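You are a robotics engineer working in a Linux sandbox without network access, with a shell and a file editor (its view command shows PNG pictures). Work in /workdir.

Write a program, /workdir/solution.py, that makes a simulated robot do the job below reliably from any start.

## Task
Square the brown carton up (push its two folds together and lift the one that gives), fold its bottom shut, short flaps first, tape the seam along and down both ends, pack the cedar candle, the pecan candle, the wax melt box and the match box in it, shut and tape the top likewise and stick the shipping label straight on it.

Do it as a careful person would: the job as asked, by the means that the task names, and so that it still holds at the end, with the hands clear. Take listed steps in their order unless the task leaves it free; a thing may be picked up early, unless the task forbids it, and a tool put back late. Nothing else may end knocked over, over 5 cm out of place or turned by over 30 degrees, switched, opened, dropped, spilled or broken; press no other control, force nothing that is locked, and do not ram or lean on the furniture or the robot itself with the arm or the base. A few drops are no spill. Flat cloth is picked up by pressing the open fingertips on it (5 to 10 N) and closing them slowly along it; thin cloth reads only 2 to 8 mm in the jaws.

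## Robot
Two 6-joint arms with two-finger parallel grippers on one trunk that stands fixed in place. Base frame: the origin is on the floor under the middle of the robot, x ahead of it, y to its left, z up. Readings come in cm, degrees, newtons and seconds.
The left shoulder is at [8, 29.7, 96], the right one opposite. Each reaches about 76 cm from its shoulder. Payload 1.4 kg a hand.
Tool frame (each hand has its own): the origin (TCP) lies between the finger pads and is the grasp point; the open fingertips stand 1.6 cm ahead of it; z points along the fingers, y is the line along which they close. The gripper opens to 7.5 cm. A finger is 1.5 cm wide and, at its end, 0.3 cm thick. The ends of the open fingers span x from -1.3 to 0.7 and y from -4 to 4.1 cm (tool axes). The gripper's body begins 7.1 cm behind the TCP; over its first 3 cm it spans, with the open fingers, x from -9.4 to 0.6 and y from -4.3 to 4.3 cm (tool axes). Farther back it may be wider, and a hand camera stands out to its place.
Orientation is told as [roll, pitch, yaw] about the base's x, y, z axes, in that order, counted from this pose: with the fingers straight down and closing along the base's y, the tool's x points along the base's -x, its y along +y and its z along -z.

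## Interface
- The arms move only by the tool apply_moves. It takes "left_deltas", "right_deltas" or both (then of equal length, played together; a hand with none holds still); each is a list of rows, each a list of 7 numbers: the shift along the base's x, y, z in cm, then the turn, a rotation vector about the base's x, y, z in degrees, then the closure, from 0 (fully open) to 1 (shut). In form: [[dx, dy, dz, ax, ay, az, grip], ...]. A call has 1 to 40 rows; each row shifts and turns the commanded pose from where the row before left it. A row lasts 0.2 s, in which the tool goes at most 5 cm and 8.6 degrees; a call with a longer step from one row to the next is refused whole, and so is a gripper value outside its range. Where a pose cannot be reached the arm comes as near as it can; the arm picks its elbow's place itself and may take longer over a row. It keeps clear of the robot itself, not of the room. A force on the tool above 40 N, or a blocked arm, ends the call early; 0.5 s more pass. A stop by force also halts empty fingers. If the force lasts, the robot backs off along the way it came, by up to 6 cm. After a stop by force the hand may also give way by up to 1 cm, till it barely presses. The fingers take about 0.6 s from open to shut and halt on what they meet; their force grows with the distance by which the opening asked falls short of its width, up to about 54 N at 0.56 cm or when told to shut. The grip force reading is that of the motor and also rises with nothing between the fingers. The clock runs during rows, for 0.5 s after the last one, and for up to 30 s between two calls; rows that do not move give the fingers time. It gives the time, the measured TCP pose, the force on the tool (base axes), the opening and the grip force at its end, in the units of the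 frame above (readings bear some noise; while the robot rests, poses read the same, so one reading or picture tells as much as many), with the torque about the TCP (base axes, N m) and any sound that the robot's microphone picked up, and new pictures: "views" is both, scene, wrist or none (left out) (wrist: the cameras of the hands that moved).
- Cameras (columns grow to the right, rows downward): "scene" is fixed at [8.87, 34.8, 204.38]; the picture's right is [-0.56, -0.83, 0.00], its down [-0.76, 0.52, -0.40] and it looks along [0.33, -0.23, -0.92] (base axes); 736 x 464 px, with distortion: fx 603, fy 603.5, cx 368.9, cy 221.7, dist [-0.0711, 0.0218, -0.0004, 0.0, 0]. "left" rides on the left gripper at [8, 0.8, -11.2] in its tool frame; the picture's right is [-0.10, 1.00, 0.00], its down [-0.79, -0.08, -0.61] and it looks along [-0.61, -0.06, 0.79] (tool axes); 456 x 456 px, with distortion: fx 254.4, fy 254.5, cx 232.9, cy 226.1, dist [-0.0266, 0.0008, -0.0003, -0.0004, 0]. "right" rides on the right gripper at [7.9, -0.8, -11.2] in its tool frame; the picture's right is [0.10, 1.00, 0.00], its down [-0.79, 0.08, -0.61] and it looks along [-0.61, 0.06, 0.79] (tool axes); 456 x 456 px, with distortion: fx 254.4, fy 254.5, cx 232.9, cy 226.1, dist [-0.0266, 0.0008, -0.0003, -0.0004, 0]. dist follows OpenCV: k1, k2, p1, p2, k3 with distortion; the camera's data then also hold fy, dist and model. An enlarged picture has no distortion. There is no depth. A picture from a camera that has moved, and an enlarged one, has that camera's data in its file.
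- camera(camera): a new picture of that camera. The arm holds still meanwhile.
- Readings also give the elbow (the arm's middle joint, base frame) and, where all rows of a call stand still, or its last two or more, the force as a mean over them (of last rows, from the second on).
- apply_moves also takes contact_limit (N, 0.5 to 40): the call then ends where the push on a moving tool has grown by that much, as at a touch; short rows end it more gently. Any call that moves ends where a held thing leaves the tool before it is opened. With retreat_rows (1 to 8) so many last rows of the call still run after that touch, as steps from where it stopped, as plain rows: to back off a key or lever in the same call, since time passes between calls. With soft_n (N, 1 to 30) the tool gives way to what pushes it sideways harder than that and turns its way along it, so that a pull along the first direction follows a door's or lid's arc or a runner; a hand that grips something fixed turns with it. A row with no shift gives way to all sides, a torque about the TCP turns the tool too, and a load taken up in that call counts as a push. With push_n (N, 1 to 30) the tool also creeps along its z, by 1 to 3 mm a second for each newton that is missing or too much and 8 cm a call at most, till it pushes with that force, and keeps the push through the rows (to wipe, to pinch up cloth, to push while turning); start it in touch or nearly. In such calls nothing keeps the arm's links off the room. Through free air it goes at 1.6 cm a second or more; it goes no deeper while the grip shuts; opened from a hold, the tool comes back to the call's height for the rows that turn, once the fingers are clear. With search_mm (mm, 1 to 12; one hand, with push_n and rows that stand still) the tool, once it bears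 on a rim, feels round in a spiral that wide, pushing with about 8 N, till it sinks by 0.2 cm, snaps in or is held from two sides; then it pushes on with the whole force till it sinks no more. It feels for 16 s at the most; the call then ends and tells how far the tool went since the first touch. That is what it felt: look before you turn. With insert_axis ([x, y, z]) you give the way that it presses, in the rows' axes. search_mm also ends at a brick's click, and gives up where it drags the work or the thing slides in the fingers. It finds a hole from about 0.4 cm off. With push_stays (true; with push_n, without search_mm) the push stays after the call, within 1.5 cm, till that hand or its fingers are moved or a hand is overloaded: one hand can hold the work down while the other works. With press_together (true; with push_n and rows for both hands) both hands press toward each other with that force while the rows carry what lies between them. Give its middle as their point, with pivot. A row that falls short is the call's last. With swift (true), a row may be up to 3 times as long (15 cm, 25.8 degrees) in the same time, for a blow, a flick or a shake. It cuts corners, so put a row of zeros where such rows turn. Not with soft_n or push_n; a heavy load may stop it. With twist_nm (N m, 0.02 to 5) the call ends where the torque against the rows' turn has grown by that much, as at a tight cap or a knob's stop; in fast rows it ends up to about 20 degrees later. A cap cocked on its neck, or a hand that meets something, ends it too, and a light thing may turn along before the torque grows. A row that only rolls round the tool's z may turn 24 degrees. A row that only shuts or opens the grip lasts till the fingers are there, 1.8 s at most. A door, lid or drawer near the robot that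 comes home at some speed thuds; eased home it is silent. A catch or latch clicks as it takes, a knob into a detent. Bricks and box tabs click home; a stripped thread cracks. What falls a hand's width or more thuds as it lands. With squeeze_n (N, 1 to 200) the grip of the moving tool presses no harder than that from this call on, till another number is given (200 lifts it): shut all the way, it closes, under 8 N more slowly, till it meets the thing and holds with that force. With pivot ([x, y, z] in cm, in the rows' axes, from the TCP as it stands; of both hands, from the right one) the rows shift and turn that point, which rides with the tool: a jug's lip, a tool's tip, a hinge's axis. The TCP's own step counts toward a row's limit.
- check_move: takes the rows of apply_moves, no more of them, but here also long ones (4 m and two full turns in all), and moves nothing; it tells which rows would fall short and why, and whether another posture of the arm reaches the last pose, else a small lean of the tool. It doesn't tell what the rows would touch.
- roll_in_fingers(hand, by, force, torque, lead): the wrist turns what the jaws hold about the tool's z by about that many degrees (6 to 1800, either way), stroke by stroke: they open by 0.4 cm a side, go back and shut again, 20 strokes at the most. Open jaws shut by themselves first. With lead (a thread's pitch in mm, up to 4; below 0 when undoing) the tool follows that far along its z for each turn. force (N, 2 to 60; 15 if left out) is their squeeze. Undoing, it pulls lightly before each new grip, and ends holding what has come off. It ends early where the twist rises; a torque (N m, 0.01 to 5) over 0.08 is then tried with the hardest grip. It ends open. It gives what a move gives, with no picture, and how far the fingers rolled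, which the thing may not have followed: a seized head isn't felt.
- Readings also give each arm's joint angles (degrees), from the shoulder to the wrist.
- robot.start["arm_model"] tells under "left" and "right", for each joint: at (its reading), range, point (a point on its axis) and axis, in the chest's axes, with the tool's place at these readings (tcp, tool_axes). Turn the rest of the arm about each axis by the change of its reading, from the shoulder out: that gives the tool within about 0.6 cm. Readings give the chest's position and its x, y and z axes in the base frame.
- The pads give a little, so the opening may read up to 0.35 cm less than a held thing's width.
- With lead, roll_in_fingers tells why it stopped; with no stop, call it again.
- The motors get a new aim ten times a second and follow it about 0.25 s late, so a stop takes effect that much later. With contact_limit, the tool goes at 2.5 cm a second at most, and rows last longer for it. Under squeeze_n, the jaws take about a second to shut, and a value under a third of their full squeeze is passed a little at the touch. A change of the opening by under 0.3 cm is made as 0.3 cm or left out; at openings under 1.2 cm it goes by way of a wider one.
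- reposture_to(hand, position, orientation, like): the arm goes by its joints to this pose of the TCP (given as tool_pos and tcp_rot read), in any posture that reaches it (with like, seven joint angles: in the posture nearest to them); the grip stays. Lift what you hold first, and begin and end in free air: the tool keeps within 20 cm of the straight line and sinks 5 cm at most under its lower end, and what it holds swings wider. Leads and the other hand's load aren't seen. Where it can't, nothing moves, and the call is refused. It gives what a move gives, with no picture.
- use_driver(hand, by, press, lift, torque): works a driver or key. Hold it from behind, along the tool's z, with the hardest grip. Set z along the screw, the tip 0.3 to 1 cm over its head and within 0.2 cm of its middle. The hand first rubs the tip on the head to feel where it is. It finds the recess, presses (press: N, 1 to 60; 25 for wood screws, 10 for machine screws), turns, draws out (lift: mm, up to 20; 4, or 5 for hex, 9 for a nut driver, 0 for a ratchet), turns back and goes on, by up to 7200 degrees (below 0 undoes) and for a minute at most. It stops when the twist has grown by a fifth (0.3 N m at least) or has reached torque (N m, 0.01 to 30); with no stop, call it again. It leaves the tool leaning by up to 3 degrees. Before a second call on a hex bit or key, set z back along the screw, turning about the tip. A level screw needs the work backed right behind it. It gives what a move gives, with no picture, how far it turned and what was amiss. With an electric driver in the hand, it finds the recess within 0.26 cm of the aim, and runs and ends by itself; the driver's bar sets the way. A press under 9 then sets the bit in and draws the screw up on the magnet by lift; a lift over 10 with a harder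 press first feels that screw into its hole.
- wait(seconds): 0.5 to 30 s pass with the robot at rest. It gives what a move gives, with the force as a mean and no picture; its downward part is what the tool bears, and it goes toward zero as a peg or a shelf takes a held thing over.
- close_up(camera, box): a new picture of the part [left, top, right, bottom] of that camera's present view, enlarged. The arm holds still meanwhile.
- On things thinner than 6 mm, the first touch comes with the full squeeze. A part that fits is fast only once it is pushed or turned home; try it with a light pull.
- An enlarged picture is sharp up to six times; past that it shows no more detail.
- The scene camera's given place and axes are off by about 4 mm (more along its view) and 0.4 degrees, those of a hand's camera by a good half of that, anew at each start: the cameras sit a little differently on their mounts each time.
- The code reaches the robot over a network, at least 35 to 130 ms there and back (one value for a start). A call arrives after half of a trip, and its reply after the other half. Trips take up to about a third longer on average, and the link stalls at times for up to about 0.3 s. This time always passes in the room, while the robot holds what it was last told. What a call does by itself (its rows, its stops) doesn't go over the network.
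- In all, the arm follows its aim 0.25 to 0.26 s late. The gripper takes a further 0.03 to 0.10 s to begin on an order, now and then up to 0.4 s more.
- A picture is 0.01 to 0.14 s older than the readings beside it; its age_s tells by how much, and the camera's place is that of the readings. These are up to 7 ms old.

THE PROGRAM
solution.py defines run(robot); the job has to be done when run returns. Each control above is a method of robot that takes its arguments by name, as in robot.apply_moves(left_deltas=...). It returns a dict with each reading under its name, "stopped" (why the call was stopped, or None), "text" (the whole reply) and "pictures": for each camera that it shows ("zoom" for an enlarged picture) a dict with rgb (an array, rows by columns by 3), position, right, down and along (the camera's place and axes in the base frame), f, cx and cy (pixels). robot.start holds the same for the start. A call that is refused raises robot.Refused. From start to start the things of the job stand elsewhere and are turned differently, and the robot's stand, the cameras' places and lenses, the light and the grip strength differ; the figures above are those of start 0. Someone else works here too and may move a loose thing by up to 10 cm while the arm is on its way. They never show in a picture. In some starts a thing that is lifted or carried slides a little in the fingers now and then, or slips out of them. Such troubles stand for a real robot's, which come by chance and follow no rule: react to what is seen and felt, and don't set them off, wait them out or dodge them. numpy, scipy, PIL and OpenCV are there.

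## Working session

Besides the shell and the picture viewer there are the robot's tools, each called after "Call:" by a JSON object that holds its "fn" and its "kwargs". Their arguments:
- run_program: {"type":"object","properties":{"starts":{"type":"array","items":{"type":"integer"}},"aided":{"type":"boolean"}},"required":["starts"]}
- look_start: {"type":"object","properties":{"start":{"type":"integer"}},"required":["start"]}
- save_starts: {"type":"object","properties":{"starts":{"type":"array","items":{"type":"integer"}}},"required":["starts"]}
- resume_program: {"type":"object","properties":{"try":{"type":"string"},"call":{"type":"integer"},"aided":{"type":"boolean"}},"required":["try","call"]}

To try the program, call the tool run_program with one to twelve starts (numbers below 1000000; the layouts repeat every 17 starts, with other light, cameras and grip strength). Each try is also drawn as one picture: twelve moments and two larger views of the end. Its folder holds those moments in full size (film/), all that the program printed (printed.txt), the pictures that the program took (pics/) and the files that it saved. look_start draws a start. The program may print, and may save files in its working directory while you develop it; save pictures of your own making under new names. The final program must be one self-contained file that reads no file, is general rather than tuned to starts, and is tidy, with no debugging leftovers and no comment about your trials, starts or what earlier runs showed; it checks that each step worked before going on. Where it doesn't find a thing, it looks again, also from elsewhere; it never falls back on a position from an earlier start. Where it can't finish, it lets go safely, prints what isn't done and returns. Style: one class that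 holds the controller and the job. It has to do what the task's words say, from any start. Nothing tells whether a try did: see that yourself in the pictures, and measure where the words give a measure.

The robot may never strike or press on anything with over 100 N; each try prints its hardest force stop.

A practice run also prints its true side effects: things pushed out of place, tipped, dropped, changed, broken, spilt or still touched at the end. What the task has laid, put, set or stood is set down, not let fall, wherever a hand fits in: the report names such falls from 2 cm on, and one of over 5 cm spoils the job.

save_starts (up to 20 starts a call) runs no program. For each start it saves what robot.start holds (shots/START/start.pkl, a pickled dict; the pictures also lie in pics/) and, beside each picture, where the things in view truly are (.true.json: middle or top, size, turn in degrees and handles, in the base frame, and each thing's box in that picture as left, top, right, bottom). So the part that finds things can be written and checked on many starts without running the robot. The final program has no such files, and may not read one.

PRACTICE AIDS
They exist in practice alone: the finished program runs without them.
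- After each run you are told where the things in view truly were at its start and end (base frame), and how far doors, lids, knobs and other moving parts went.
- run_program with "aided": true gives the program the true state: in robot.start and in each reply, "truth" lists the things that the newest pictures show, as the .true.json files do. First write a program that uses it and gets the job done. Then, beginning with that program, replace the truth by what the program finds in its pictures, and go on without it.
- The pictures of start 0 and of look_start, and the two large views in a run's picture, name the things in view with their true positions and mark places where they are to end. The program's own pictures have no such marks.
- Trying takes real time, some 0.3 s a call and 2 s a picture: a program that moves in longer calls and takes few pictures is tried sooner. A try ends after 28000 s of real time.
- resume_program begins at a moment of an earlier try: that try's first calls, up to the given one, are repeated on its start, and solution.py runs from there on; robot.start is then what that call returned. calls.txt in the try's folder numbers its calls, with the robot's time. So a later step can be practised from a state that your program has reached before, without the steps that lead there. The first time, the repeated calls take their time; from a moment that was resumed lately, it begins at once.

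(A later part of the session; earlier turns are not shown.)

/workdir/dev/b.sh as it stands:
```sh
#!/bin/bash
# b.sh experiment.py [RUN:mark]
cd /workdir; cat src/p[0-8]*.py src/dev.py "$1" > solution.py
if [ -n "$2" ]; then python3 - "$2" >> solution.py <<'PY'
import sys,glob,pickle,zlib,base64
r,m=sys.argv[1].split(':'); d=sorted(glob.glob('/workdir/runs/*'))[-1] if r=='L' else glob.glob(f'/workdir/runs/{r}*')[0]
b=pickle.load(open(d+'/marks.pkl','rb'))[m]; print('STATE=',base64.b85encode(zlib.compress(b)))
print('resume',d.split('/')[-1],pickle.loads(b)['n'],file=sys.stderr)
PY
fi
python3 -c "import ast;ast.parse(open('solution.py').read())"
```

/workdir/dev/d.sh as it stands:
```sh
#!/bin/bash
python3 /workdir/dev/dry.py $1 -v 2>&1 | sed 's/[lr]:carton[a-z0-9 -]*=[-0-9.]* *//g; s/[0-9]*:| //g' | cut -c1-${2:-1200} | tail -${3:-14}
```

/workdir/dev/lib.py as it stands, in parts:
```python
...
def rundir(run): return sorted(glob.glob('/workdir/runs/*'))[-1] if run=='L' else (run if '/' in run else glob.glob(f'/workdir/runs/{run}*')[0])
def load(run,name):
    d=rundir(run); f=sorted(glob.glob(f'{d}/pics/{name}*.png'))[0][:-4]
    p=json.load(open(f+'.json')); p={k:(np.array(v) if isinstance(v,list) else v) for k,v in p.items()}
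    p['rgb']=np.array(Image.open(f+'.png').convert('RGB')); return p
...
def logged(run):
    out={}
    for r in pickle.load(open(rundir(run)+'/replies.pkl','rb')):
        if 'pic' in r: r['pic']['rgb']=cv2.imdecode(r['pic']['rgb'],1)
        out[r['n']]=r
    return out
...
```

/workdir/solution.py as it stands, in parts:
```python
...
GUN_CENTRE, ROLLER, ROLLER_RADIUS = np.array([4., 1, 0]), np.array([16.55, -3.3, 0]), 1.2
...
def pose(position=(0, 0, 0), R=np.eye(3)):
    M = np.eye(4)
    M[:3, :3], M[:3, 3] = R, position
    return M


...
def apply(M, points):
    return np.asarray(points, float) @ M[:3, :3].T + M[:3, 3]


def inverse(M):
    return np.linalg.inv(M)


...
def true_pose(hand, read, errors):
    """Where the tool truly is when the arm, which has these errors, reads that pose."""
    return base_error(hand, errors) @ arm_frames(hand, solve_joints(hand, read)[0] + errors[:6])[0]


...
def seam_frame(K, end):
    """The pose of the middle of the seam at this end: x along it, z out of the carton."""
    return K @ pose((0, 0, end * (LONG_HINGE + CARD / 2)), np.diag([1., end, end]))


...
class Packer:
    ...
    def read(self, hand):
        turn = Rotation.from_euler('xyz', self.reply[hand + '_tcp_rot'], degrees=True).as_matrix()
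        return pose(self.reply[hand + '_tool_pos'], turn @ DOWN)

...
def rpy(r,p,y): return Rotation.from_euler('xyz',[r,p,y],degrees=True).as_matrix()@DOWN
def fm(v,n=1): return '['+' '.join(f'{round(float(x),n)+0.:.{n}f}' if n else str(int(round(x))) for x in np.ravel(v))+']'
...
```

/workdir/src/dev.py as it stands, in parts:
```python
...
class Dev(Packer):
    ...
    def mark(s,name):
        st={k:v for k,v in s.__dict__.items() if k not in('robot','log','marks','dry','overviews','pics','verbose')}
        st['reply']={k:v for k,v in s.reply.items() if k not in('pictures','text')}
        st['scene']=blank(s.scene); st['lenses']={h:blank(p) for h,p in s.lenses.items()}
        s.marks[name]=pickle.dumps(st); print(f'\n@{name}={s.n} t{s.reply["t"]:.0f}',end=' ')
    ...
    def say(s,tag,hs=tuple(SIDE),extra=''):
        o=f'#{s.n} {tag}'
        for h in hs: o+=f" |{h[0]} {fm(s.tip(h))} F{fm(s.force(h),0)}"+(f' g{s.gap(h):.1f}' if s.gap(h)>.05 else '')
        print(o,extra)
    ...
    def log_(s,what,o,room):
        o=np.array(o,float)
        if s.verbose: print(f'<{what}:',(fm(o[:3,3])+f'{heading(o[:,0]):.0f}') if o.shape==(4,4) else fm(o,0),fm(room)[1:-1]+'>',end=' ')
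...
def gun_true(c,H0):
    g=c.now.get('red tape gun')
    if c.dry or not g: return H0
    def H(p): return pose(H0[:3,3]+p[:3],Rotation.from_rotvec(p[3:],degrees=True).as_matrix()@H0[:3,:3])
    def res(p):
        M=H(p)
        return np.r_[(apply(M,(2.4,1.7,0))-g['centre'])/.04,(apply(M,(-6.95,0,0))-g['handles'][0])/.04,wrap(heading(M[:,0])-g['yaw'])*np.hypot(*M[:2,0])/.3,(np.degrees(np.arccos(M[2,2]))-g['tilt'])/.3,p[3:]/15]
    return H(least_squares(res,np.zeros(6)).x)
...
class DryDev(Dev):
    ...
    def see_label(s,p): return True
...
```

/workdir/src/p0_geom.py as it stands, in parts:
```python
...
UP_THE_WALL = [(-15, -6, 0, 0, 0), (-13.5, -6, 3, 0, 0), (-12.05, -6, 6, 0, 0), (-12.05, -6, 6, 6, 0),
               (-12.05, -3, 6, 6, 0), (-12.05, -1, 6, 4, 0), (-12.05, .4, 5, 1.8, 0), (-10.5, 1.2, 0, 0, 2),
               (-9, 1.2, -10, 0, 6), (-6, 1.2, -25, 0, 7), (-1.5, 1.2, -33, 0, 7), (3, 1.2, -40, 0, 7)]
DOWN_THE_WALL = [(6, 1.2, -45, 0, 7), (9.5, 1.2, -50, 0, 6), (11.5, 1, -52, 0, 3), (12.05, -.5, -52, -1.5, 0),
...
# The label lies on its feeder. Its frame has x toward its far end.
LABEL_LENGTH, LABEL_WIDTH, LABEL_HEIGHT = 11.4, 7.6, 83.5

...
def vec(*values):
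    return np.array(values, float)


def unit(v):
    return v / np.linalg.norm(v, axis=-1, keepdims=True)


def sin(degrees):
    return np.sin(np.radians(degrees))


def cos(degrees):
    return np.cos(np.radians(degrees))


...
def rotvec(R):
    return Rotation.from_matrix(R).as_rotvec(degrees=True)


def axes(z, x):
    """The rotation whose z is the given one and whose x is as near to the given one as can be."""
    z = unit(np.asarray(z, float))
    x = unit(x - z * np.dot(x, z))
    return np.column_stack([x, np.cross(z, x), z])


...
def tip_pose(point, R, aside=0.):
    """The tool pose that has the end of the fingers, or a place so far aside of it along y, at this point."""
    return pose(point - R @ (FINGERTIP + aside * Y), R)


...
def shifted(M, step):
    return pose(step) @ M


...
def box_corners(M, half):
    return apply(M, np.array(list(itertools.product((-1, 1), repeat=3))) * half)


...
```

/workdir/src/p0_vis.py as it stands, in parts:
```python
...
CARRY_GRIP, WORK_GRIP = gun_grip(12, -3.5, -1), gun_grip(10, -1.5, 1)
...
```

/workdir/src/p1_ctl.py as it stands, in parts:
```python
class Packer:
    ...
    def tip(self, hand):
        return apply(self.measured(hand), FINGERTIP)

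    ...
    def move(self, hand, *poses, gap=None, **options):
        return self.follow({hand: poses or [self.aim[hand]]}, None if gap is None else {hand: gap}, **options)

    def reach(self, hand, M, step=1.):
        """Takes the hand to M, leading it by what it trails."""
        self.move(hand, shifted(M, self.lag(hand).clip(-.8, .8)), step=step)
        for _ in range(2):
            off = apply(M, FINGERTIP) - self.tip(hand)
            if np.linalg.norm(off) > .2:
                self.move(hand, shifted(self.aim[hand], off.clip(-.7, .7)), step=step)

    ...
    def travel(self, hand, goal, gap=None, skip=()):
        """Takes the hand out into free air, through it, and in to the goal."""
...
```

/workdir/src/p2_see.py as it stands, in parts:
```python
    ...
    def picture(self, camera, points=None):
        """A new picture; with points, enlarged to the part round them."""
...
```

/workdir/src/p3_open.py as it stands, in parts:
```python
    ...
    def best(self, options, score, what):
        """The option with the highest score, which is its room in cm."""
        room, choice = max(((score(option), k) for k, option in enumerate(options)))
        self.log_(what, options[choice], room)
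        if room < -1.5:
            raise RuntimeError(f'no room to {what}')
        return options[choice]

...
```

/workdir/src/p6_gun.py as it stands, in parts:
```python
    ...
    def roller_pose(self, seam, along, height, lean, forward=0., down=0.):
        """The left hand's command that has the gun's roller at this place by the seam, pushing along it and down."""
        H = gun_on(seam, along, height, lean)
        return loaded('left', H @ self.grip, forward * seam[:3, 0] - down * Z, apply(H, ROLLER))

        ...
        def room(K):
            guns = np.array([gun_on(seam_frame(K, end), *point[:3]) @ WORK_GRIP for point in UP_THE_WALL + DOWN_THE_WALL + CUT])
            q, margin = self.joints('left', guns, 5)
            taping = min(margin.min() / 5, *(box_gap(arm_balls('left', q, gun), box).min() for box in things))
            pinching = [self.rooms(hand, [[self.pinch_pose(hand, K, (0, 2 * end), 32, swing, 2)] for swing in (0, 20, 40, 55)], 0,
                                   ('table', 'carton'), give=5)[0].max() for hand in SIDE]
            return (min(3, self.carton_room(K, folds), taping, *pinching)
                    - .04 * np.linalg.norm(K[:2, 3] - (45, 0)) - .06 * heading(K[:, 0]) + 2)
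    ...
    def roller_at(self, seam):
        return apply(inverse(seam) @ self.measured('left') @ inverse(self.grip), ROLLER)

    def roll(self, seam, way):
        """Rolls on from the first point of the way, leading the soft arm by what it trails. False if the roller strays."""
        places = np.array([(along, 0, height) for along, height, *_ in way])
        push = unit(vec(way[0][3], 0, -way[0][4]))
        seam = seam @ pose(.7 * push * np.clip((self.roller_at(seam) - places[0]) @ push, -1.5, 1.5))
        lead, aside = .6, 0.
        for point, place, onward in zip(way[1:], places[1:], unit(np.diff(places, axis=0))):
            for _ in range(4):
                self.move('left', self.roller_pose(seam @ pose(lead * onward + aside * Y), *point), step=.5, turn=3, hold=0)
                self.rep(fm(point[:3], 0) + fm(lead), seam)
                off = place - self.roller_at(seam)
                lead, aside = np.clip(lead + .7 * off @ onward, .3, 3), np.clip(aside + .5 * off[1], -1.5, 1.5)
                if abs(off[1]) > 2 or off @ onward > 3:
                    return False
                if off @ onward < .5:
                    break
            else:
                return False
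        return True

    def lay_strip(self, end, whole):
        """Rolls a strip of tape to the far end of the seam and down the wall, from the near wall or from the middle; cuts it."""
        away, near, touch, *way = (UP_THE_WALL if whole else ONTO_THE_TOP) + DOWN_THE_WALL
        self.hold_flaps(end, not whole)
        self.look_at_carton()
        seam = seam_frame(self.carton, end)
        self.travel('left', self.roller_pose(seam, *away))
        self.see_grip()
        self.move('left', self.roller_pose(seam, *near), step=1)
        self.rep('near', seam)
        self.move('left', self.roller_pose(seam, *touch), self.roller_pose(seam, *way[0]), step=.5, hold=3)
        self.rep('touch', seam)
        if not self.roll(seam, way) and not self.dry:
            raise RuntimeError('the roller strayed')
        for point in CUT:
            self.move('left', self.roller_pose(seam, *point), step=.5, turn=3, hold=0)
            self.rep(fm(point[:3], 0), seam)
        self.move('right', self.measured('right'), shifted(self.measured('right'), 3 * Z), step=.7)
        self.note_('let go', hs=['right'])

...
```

View /workdir/dev/board.png

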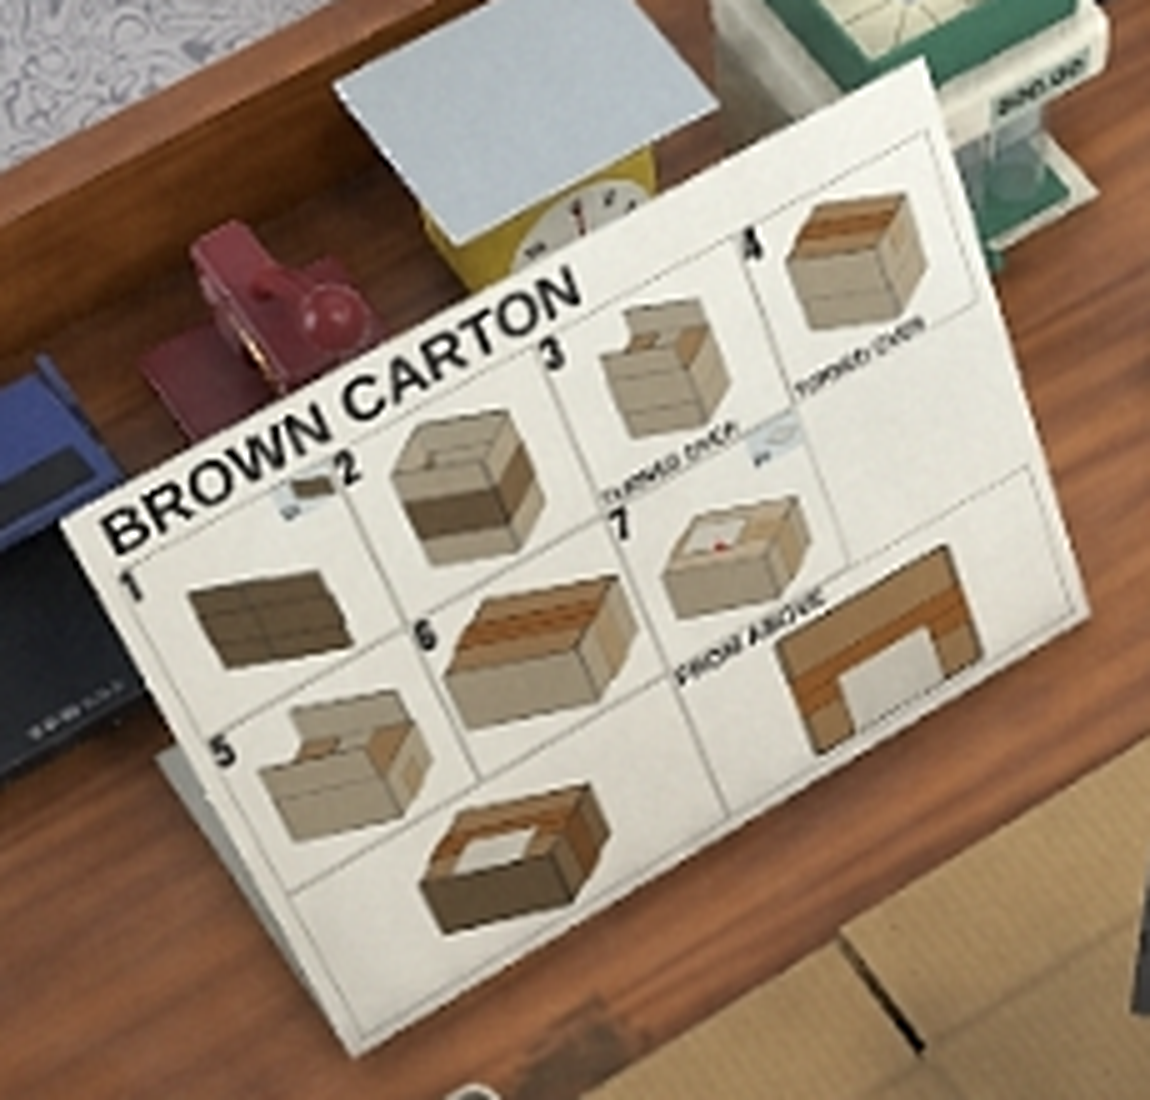

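```bash
cd /workdir && python3 -c "
import pickle
T=pickle.load(open('dev/T0.pkl','rb'))
print([k for k in T if 'carton' not in k]); print(T['shipping label']); print([T[k] for k in T if 'label' in k and k!='shipping label' or 'printer' in k])"
```

```text
['cedar candle', 'pecan candle', 'wax melt box', 'match box', 'shipping label', 'order tray', 'red tape gun', 'teal t-shirt']
{'name': 'shipping label', 'centre': [50.9, -29.5, 83.5], 'size': [7.6, 11.4, 0.0], 'yaw': -90.0, 'tilt': 0, 'foot_top_z': [83.4, 83.6], 'box': [13, 240, 74, 296]}
[]
```

Call:
{"fn": "resume_program", "kwargs": {"try": "068_start5", "call": 657, "aided": true}}

```text
start 5: the program crashed; ended at 1312 s after 57 calls; force stops 0; side effects: order carton front top is still touched; order gun is still touched; picture: runs/069_start5/film.png
truly, at the start (base frame, cm): brown carton middle [46.2, 3.0, 76.2], turned -92.0 degrees; cedar candle middle [62.0, 29.4, 78.3], turned -91.0 degrees; brown carton inside top [41.7, 3.2, 83.6], turned -92.0 degrees; pecan candle middle [54.0, 20.6, 78.3], turned -91.0 degrees; wax melt box middle [62.0, 20.4, 77.8], turned -91.0 degrees; match box middle [54.0, 29.7, 77.5], turned -91.0 degrees; shipping label middle [49.3, -35.9, 83.5], turned -118.0 degrees; brown carton back bottom flap middle [36.8, -11.1, 77.1], turned to 0.0 degrees (shut 90.0, open 0.0); brown carton back wall middle [45.6, -11.5, 77.1], turned to 178.0 degrees (shut 90.0, open 0.0); brown carton front bottom flap middle [37.5, 3.4, 76.2], turned to 0.0 degrees (shut 90.0, open 0.0); brown carton left bottom flap middle [38.0, 6.6, 76.8], turned to 0.0 degrees (shut 90.0, open 0.0); brown carton left wall middle [46.3, 6.3, 76.8], turned to 2.0 degrees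 (shut 90.0, open 0.0); brown carton back top flap middle [54.3, -11.8, 77.1], turned to 0.0 degrees (shut 90.0, open 0.0); brown carton front top flap middle [55.0, 2.6, 76.2], turned to 0.0 degrees (shut 90.0, open 0.0); brown carton left top flap middle [54.7, 5.9, 76.8], turned to 0.0 degrees (shut 90.0, open 0.0); teal t-shirt middle [49.1, 63.9, 79.1], its own corners (two of the hem, then the upper outer ends) [[45.9, 62.8, 76.9], [48.5, 62.2, 76.1], [54.9, 55.3, 76.1], [46.4, 73.9, 76.2]], the middle of its top edge [53.4, 65.6, 76.2], 21% lying open
truly, at the end (base frame, cm): brown carton middle [50.6, -7.3, 81.2], turned -142.0 degrees; shipping label middle [49.3, -35.9, 83.5], turned -118.0 degrees; red tape gun middle [36.4, -8.8, 102.0], turned -146.0 degrees; brown carton right top flap middle [40.6, -5.8, 85.8], turned to 92.5 degrees (shut 90.0, open 0.0); brown carton front top flap middle [48.3, -4.4, 86.3], turned to 90.5 degrees (shut 90.0, open 0.0); brown carton right wall middle [37.7, -8.1, 81.2], turned to 90.2 degrees (shut 90.0, open 0.0); brown carton back top flap middle [43.7, 1.5, 86.3], turned to 90.4 degrees (shut 90.0, open 0.0); brown carton left top flap middle [51.5, 2.9, 85.8], turned to 92.1 degrees (shut 90.0, open 0.0); brown carton back wall middle [41.5, 4.4, 81.2], turned to 89.8 degrees (shut 90.0, open 0.0); brown carton left wall middle [54.4, 5.2, 81.2], turned to 90.2 degrees (shut 90.0, open 0.0); label feeder middle [51.6, -37.1, 79.7], turned -118.0 degrees; leaflet middle [79.0, 1.9, 89.3], turned -90.0 degrees; order tray middle [57.9, 25.0, 76.6], turned -91.0 degrees; rubber stamp middle [80.0, -37.0, 79.9], turned -90.0 degrees
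truly, parts that move: brown carton back bottom flap turns from 90 (shut) to 0 (open) degrees: 0 at the start, 0 to 90.4 on the way, 90 at the end; brown carton back wall turns from 90 (shut) to 0 (open) degrees: 178 at the start, 89.8 to 178 on the way, 89.8 at the end; brown carton front bottom flap turns from 90 (shut) to 0 (open) degrees: 0 at the start, 0 to 90.3 on the way, 90 at the end; brown carton left bottom flap turns from 90 (shut) to 0 (open) degrees: 0 at the start, 0 to 90.6 on the way, 89.7 at the end; brown carton left wall turns from 90 (shut) to 0 (open) degrees: 2 at the start, 2 to 90.2 on the way, 90.2 at the end; brown carton back top flap turns from 90 (shut) to 0 (open) degrees: 0 at the start, -0.1 to 90.5 on the way, 90.4 at the end; brown carton front top flap turns from 90 (shut) to 0 (open) degrees: 0 at the start, -1.7 to 90.5 on the way, 90.5 at the end; brown carton left top flap turns from 90 (shut) to 0 (open) degrees: 0 at the start, -2.7 to 161.7 on the way, 92.1 at the end
<work on the carton: [47.0 -1.0 81.3]41 2.5> <gun: [37.3 48.3 78.9]-44 11.1> <hold: [4] 4.0> #668 saw q0.54/1 rt92 ft47 bt47 err[0.6 0.5 0.0]0,0 | ft47 rt89 K[46.1 -1.5 81.2]
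<hold: [4] 4.0> #673 saw q0.63/1 rt92 err[0.6 0.5 0.0]0,0 | bt90 ft90 lt90 rt90 K[46.0 -1.5 81.2]
<grip: [0 2 -1] 8.1> #692 saw q0.62/1 rt92 err[0.6 0.5 0.1]0,-0 | lb90 lt93 rt93 K[46.0 -1.4 81.2]
<tape: [] 1.0> <hold: [32] 1.7> #696 saw q0.61/1 rt92 err[0.6 0.5 0.0]0,-0 | bb90 fb90 rb90 K[46.0 -1.5 81.2]
<hold: [32] 1.7> #700 saw q0.60/1 rt92 err[0.6 0.5 0.0]0,-0 | 
<grip: [0 -9 -1] 7.8> Traceback (most recent call last):
  File "<frozen runpy>", line 203, in _run_module_as_main
  File "<frozen runpy>", line 88, in _run_code
  File "solution.py", line 2085, in run
    try: experiment(c)
         ~~~~~~~~~~^^^
  File "solution.py", line 2114, in experiment
    c.tape_shut(1); c.mark('taped'); c.put_gun_back(); c.look_at_carton(); c.mark('home')
    ~~~~~~~~~~~^^^
  File "solution.py", line 1784, in tape_shut
    self.lay_strip(end, whole)
    ~~~~~~~~~~~~~~^^^^^^^^^^^^
  File "solution.py", line 1751, in lay_strip
    raise RuntimeError('the roller strayed')
RuntimeError: the roller strayed
```

```bash
cd /workdir; stat -c %y runs/069_start5/solution.py; cat > dev/rl.py <<'E'
"""rl.py RUN first last : roller places"""
exec(open('/workdir/dev/lib.py').read())
L=logged(sys.argv[1]); a,b=map(int,sys.argv[2:4]); st=None
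mk=pickle.load(open(rundir(sys.argv[4] if len(sys.argv)>4 else sys.argv[1])+'/marks.pkl','rb')); E=pickle.loads(list(mk.values())[-1])['errors']
for n,r in L.items():
    if 'st' in r: st=r['st']
    if a<=n<=b and 'left_tool_pos' in r:
        S=seam_frame(st['K'],np.sign(st['K'][2,2])); M=true_pose('left',pose(r['left_tool_pos'],rpy(*r['left_tcp_rot'])),E['left']); T=inverse(S)@M@inverse(r.get('grip',st['grip']))
        print(n,r['t'],fm(apply(T,ROLLER)),f"l{np.degrees(np.arctan2(T[0,0],-T[2,0])):.0f}",'F',fm(S[:3,:3].T@r['left_wrist_force'],0),fm(r['left_joint angles'],0),r['left_finger_gap'])
E
python3 dev/rl.py 069 684 720 068; python3 - <<'E'
from PIL import Image; import glob
f=sorted(glob.glob('/workdir/runs/069_start5/film/*.png')); im=Image.open('/workdir/runs/069_start5/film.png'); print(im.size,Image.open(f[-1]).size)
E
```

```text
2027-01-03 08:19:46.791073881 +0000
684 1244.3 [11.7 0.9 -5.6] l-53 F [6 -1 -3] [1 56 0 72 -25 30 44] 2.18
685 1246.3 [11.8 0.9 -6.8] l-42 F [7 -3 -4] [3 47 0 81 -21 35 31] 2.18
686 1248.3 [14.5 0.8 -7.2] l-26 F [5 -4 -3] [7 38 0 90 -21 43 16] 2.18
687 1250.1 [16.7 1.0 -6.6] l-11 F [5 -4 -2] [10 30 0 98 -22 49 3] 2.18
688 1253.9 [17.8 0.3 -1.9] l-11 F [2 -2 -6] [10 29 0 88 -12 48 2] 2.18
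689 1258.9 [17.8 0.2 -1.9] l-11 F [-1 0 -5] [10 29 0 88 -12 48 2] 2.18
690 1259.8 [17.8 0.2 -1.9] l-11 F [0 -1 -5] [10 29 0 88 -12 48 2] 2.18
691 1263.0 [17.8 0.2 -1.9] l-11 F [0 -1 -6] [10 29 0 88 -12 48 2] 2.18
694 1267.7 [17.9 -0.5 -2.0] l-10 F [0 0 -5] [10 29 0 88 -12 48 2] 2.18
695 1268.7 [17.9 -0.5 -2.0] l-10 F [-1 -1 -5] [10 29 0 88 -12 48 2] 2.18
697 1270.9 [17.9 -0.5 -2.0] l-10 F [0 0 -5] [10 29 0 88 -12 48 2] 2.18
698 1273.4 [17.9 -0.5 -2.0] l-10 F [0 -1 -6] [10 29 0 88 -12 48 2] 2.18
699 1276.6 [17.9 -0.5 -2.0] l-10 F [0 -1 -6] [10 29 0 88 -12 48 2] 2.18
701 1288.5 [4.7 -13.6 25.3] l15 F [2 -1 -2] [26 11 0 96 -44 38 -4] 2.18
702 1292.8 [-15.9 -1.4 -5.8] l-1 F [0 -3 -3] [63 11 0 127 -37 101 6] 2.18
703 1293.8 [-15.6 -1.2 -6.0] l-1 F [0 -2 -5] [62 11 0 127 -37 100 6] 2.18
705 1295.2 [-14.3 -4.4 -4.0] l2 F [0 0 -2] [62 12 0 133 -55 101 2] 2.18
706 1298.6 [-11.3 -3.9 -4.5] l7 F [-5 0 -2] [62 13 0 134 -56 101 -3] 2.18
707 1300.7 [-11.2 -3.1 -3.0] l7 F [-5 -1 -6] [61 9 0 132 -48 101 -3] 2.18
708 1302.5 [-11.4 -3.3 -0.6] l6 F [-4 -2 -7] [61 6 0 129 -42 100 -2] 2.18
709 1304.1 [-10.2 -3.5 1.6] l7 F [0 0 -5] [59 3 0 127 -39 100 -2] 2.18
710 1305.8 [-10.2 -3.5 1.5] l-1 F [-1 -1 -4] [53 2 0 127 -38 91 4] 2.18
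711 1309.0 [-10.8 -2.3 0.6] l-14 F [-3 -1 -1] [44 2 0 127 -36 79 16] 2.18
712 1310.4 [-10.8 -2.0 0.6] l-16 F [-5 3 0] [42 3 0 127 -35 75 18] 2.18
713 1311.4 [-10.8 -2.2 0.5] l-17 F [-6 3 1] [41 4 0 125 -35 73 18] 2.18
714 1312.2 [-10.8 -2.6 0.5] l-17 F [-6 3 0] [41 5 0 124 -34 73 19] 2.18
(1280, 1000) (640, 400)
```

View /workdir/runs/069_start5/film.png

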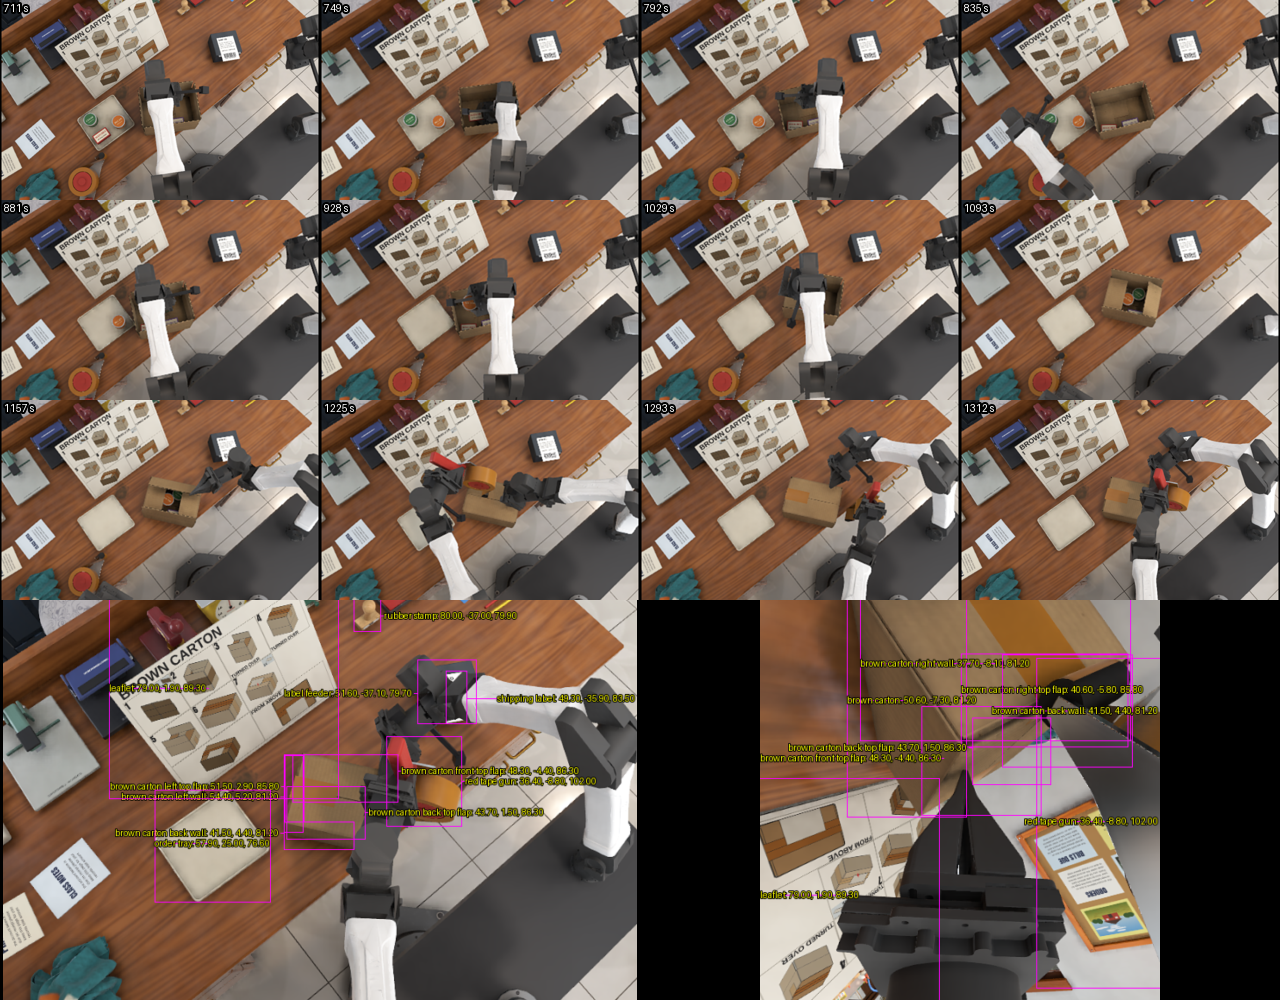

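```bash
cd /workdir && cat > dev/t.py <<'E'
exec(open('/workdir/dev/lib.py').read())
L=logged('069')
class C: dry=False
ims=[]
for n,r in L.items():
    if 'st' in r and r['st']['cam']=='left' and r['st']['grip'] is not None and n>670:
        st=r['st']; c=C(); c.now={t['name']:t for t in r['truth']}; M=shifted(st['M']['left'],-vec(.6,.55,0)); H=gun_true(c,M@inverse(st['grip']))
        G=inverse(H)@M; print(n,'true vs nominal',fm(rotvec((inverse(WORK_GRIP)@G)[:3,:3])),fm((inverse(WORK_GRIP)@G)[:3,3]),'believed before',fm(rotvec((inverse(WORK_GRIP)@st['grip'])[:3,:3]))); ims.append(r['pic']['rgb'])
E
python3 dev/t.py; python3 dev/rl.py 069 674 684 068 | cut -c1-50
```

```text
675 true vs nominal [0.1 2.0 0.1] [0.1 0.2 -0.1] believed before [0.0 0.0 0.0]
704 true vs nominal [-0.7 -5.6 -1.1] [-0.5 0.4 0.3] believed before [0.3 1.8 -0.5]
674 1225.5 [3.2 -0.4 5.4] l-40 F [-2 2 -4] [12 23 
676 1226.9 [3.2 0.0 3.8] l-40 F [-1 1 -4] [12 25 0
677 1230.9 [3.3 0.4 0.8] l-39 F [0 -1 1] [12 27 0 
678 1233.7 [6.0 0.6 0.7] l-45 F [0 -1 1] [7 35 0 8
679 1236.2 [9.6 0.7 0.7] l-50 F [-3 2 1] [3 45 0 7
680 1237.8 [12.4 0.6 -0.8] l-51 F [-7 4 -4] [1 51 
681 1239.0 [12.0 0.3 -0.5] l-52 F [-1 3 -3] [1 51 
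682 1241.2 [11.8 0.5 -1.6] l-52 F [4 1 -2] [1 52 0
683 1242.0 [11.8 0.7 -2.0] l-52 F [5 -1 -4] [1 52 
684 1244.3 [11.7 0.9 -5.6] l-53 F [6 -1 -3] [1 56 
```

```bash
cd /workdir && python3 - <<'E'
s=open('src/p0_geom.py').read()
s=s.replace('''(-12.05, .4, 5, 1.8, 0), (-10.5, 1.2, 0, 0, 2),
               (-9, 1.2, -10, 0, 6), (-6, 1.2, -25, 0, 7), (-1.5, 1.2, -33, 0, 7)''','''(-12.05, .4, 6, 1.8, 0), (-10, 1.3, 4, 0, 0),
               (-8.3, 1.2, -2, 0, 5), (-5, 1.2, -17, 0, 7), (-1, 1.2, -31, 0, 7)''')
s=s.replace("LABEL_LENGTH, LABEL_WIDTH, LABEL_HEIGHT = 11.4, 7.6, 83.5","LABEL_LENGTH, LABEL_WIDTH, LABEL_HEIGHT, LABEL_BITE = 11.4, 7.6, 83.5, 1.3")
s+='''

def label_grip(dip, roll):
    """The tool's pose in the label's frame: the fingers dip by so many degrees and pinch its near edge, above and below."""
    return tip_pose((LABEL_BITE - LABEL_LENGTH / 2) * X, axes(vec(cos(dip), 0, -sin(dip)), roll * Y))
'''
s=s.replace("\n\n\n\n\ndef label_grip","\n\n\ndef label_grip").replace("\n\n\n\ndef label_grip","\n\n\ndef label_grip")
open('src/p0_geom.py','w').write(s)
s=open('src/p6_gun.py').read()
a=s.index("    def roll("); b=s.index("    def lay_strip")
s=s[:a]+'''    def roll(self, seam, way):
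        """Rolls on from the first point of the way, leading the soft arm by what it trails and easing off where it sticks."""
        places = np.array([(along, 0, height) for along, height, *_ in way])
        push = unit(vec(way[0][3], 0, -way[0][4]))
        seam = seam @ pose(.7 * push * np.clip((self.roller_at(seam) - places[0]) @ push, -1.5, 1.5))
        lead, aside = .6, 0.
        for point, place, onward in zip(way[1:], places[1:], unit(np.diff(places, axis=0))):
            for share in (1, 1, .5, 0, -.7):
                at = self.roller_pose(seam @ pose(lead * onward + aside * Y), *point[:3], *share * vec(*point[3:]))
                self.move('left', at, step=.6, turn=3, hold=0)
                off = place - self.roller_at(seam)
                lead, aside = np.clip(lead + .7 * off @ onward, .3, 3), np.clip(aside + .5 * off[1], -1.5, 1.5)
                if off @ onward < .5:
                    break
            self.log_('', [], [share, off[1]]) if share < 1 or abs(off[1]) > 1 else None

'''+s[b:]
s=s.replace('''        if not self.roll(seam, way) and not self.dry:
            raise RuntimeError('the roller strayed')
''','''        self.roll(seam, way)
''')
open('src/p6_gun.py','w').write(s)
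E
cat > dev/g1.py <<'E'
def lab(c,tag):
    if c.dry: return
    c.picture('scene',box_corners(pose(c.tip('right')),vec(13,13,5))); t=c.now.get('shipping label'); c.picture('right')
    c.say(tag,['right'],t and f"{fm(t['centre'])} y{t['yaw']} t{t['tilt']} z{t['foot_top_z']} s{t['size']}")
def experiment(c):
    c.see_label(c.picture('scene',box_corners(c.label,vec(12,12,1))))
    L=c.label
    st=c.best(list(itertools.product((25,30,35,40,45),(1,-1))),lambda s:min(1.5,c.room('right',[L@pose(-5*X)@label_grip(*s),L@label_grip(*s),L@pose((3,0,12))@label_grip(*s)],3,('arm','feeder')))-.03*s[0],'label')
    G=label_grip(*st)
    c.travel('right',L@pose(-5*X)@G,gap=3); c.reach('right',L@pose(-2.7*X)@G); lab(c,'before')
    c.reach('right',L@G); lab(c,'at')
    c.move('right',gap=0,hold=4,squeeze_n=200); lab(c,'shut'); c.mark('shut')
    for x,z in ((0,3),(1.5,7),(3,13)):
        c.move('right',L@pose((x,0,z))@G,step=.7); lab(c,f'up{z}')
    c.G=G; c.mark('up')
E
dev/b.sh dev/g1.py 055:survey; dev/d.sh 5 600 4
```

```text
<label: [25 -1] 0.8> 
@shut=45 t71 
@up=48 t71 44:r:feeder=-0.7 | 45:r:feeder=-0.3 | 46:r:feeder=0.3 (8 calls)resume 055_start5 40
```

Call:
{"fn": "resume_program", "kwargs": {"try": "069_start5", "call": 40, "aided": true}}

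```text
start 5: the program ran to its end; ended at 89 s after 21 calls; force stops 0; side effects: order label is still touched; picture: runs/070_start5/film.png
truly, at the start (base frame, cm): brown carton middle [46.2, 3.0, 76.2], turned -92.0 degrees; cedar candle middle [62.0, 29.4, 78.3], turned -91.0 degrees; brown carton inside top [41.7, 3.2, 83.6], turned -92.0 degrees; pecan candle middle [54.0, 20.6, 78.3], turned -91.0 degrees; wax melt box middle [62.0, 20.4, 77.8], turned -91.0 degrees; match box middle [54.0, 29.7, 77.5], turned -91.0 degrees; shipping label middle [49.3, -35.9, 83.5], turned -118.0 degrees; brown carton back bottom flap middle [36.8, -11.1, 77.1], turned to 0.0 degrees (shut 90.0, open 0.0); brown carton back wall middle [45.6, -11.5, 77.1], turned to 178.0 degrees (shut 90.0, open 0.0); brown carton front bottom flap middle [37.5, 3.4, 76.2], turned to 0.0 degrees (shut 90.0, open 0.0); brown carton left bottom flap middle [38.0, 6.6, 76.8], turned to 0.0 degrees (shut 90.0, open 0.0); brown carton left wall middle [46.3, 6.3, 76.8], turned to 2.0 degrees (shut 90.0, open 0.0); brown carton back top flap middle [54.3, -11.8, 77.1], turned to 0.0 degrees (shut 90.0, open 0.0); brown carton front top flap middle [55.0, 2.6, 76.2], turned to 0.0 degrees (shut 90.0, open 0.0); brown carton left top flap middle [54.7, 5.9, 76.8], turned to 0.0 degrees (shut 90.0, open 0.0); teal t-shirt middle [49.1, 63.9, 79.1], its own corners (two of the hem, then the upper outer ends) [[45.9, 62.8, 76.9], [48.5, 62.2, 76.1], [54.9, 55.3, 76.1], [46.4, 73.9, 76.2]], the middle of its top edge [53.4, 65.6, 76.2], 21% lying open
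truly, at the end (base frame, cm): brown carton middle [46.2, 3.0, 76.2], turned -92.0 degrees; cedar candle middle [62.0, 29.4, 78.3], turned -91.0 degrees; brown carton inside top [41.7, 3.2, 83.6], turned -92.0 degrees; pecan candle middle [54.0, 20.6, 78.3], turned -91.0 degrees; wax melt box middle [62.0, 20.4, 77.8], turned -91.0 degrees; match box middle [54.0, 29.7, 77.5], turned -91.0 degrees; shipping label middle [50.8, -36.8, 92.9], turned -118.0 degrees; label feeder middle [51.6, -37.1, 79.7], turned -118.0 degrees; order tray middle [57.9, 25.0, 76.6], turned -91.0 degrees; brown carton left top flap middle [54.7, 5.9, 76.8], turned to 0.0 degrees (shut 90.0, open 0.0); brown carton right wall middle [45.4, -14.7, 76.4], turned to 2.0 degrees (shut 90.0, open 0.0); brown carton left wall middle [46.3, 6.3, 76.8], turned to 2.0 degrees (shut 90.0, open 0.0); brown carton right top flap middle [53.8, -15.1, 76.4], turned to -0.0 degrees (shut 90.0, open 0.0); red tape gun middle [53.2, 45.5, 78.9], turned -4.0 degrees; brown carton back wall middle [45.6, -11.5, 77.1], turned to 178.0 degrees (shut 90.0, open 0.0); brown carton front top flap middle [55.0, 2.6, 76.2], turned to 0.0 degrees (shut 90.0, open 0.0)
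truly, parts that move: brown carton back bottom flap turns from 90 (shut) to 0 (open) degrees: 0 at the start, 0 to 0 on the way, 0 at the end; brown carton back wall turns from 90 (shut) to 0 (open) degrees: 178 at the start, 178 to 178 on the way, 178 at the end; brown carton front bottom flap turns from 90 (shut) to 0 (open) degrees: 0 at the start, 0 to 0 on the way, 0 at the end; brown carton left bottom flap turns from 90 (shut) to 0 (open) degrees: 0 at the start, 0 to 0 on the way, 0 at the end; brown carton left wall turns from 90 (shut) to 0 (open) degrees: 2 at the start, 2 to 2 on the way, 2 at the end; brown carton back top flap turns from 90 (shut) to 0 (open) degrees: 0 at the start, 0 to 0 on the way, 0 at the end; brown carton front top flap turns from 90 (shut) to 0 (open) degrees: 0 at the start, 0 to 0 on the way, 0 at the end; brown carton left top flap turns from 90 (shut) to 0 (open) degrees: 0 at the start, 0 to 0 on the way, 0 at the end
<label: [25 -1] 0.8> #46 before |r [43.9 -32.0 83.5] F[-1 0 1] g3.0 [49.3 -35.9 83.5] y-118.0 t0 z[83.4, 83.6] s[7.6, 11.4, 0.0]
#49 at |r [46.3 -33.4 83.5] F[-2 0 2] g3.0 [49.3 -35.9 83.5] y-118.0 t0 z[83.4, 83.6] s[7.6, 11.4, 0.0]
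#52 shut |r [46.6 -33.4 84.4] F[-2 2 3] [49.5 -36.0 84.3] y-118.0 t0 z[83.5, 85.1] s[7.6, 11.4, 0.0]

@shut=52 t82 #55 up3 |r [46.2 -33.4 86.3] F[0 0 -1] [49.1 -35.9 85.2] y-118.0 t18 z[83.5, 87.0] s[7.6, 11.4, 0.0]
#58 up7 |r [47.3 -34.1 89.9] F[-1 1 -2] [49.4 -36.2 87.2] y-118.0 t39 z[83.8, 90.6] s[7.6, 11.4, 0.0]
#61 up13 |r [48.7 -34.7 95.7] F[-1 0 -2] [50.8 -36.8 92.9] y-118.0 t40 z[89.6, 96.3] s[7.6, 11.4, 0.0]

@up=61 t88
```

```bash
cd /workdir && ls && wc -l src/*.py && cat dev/b.sh dev/d.sh dev/g1.py
```

```text
dev
pics
runs
shots
solution.py
src
start0
   136 src/dev.py
   472 src/p0_geom.py
   334 src/p0_vis.py
   203 src/p1_ctl.py
   263 src/p2_see.py
   152 src/p3_open.py
    89 src/p4_turn.py
    90 src/p5_fold.py
   190 src/p6_gun.py
   180 src/p7_pack.py
  2109 total
#!/bin/bash
# b.sh experiment.py [RUN:mark]
cd /workdir; cat src/p[0-8]*.py src/dev.py "$1" > solution.py
if [ -n "$2" ]; then python3 - "$2" >> solution.py <<'PY'
import sys,glob,pickle,zlib,base64
r,m=sys.argv[1].split(':'); d=sorted(glob.glob('/workdir/runs/*'))[-1] if r=='L' else glob.glob(f'/workdir/runs/{r}*')[0]
b=pickle.load(open(d+'/marks.pkl','rb'))[m]; print('STATE=',base64.b85encode(zlib.compress(b)))
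print('resume',d.split('/')[-1],pickle.loads(b)['n'],file=sys.stderr)
PY
fi
python3 -c "import ast;ast.parse(open('solution.py').read())"
#!/bin/bash
python3 /workdir/dev/dry.py $1 -v 2>&1 | sed 's/[lr]:carton[a-z0-9 -]*=[-0-9.]* *//g; s/[0-9]*:| //g' | cut -c1-${2:-1200} | tail -${3:-14}
def lab(c,tag):
    if c.dry: return
    c.picture('scene',box_corners(pose(c.tip('right')),vec(13,13,5))); t=c.now.get('shipping label'); c.picture('right')
    c.say(tag,['right'],t and f"{fm(t['centre'])} y{t['yaw']} t{t['tilt']} z{t['foot_top_z']} s{t['size']}")
def experiment(c):
    c.see_label(c.picture('scene',box_corners(c.label,vec(12,12,1))))
    L=c.label
    st=c.best(list(itertools.product((25,30,35,40,45),(1,-1))),lambda s:min(1.5,c.room('right',[L@pose(-5*X)@label_grip(*s),L@label_grip(*s),L@pose((3,0,12))@label_grip(*s)],3,('arm','feeder')))-.03*s[0],'label')
    G=label_grip(*st)
    c.travel('right',L@pose(-5*X)@G,gap=3); c.reach('right',L@pose(-2.7*X)@G); lab(c,'before')
    c.reach('right',L@G); lab(c,'at')
    c.move('right',gap=0,hold=4,squeeze_n=200); lab(c,'shut'); c.mark('shut')
    for x,z in ((0,3),(1.5,7),(3,13)):
        c.move('right',L@pose((x,0,z))@G,step=.7); lab(c,f'up{z}')
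    c.G=G; c.mark('up')
```

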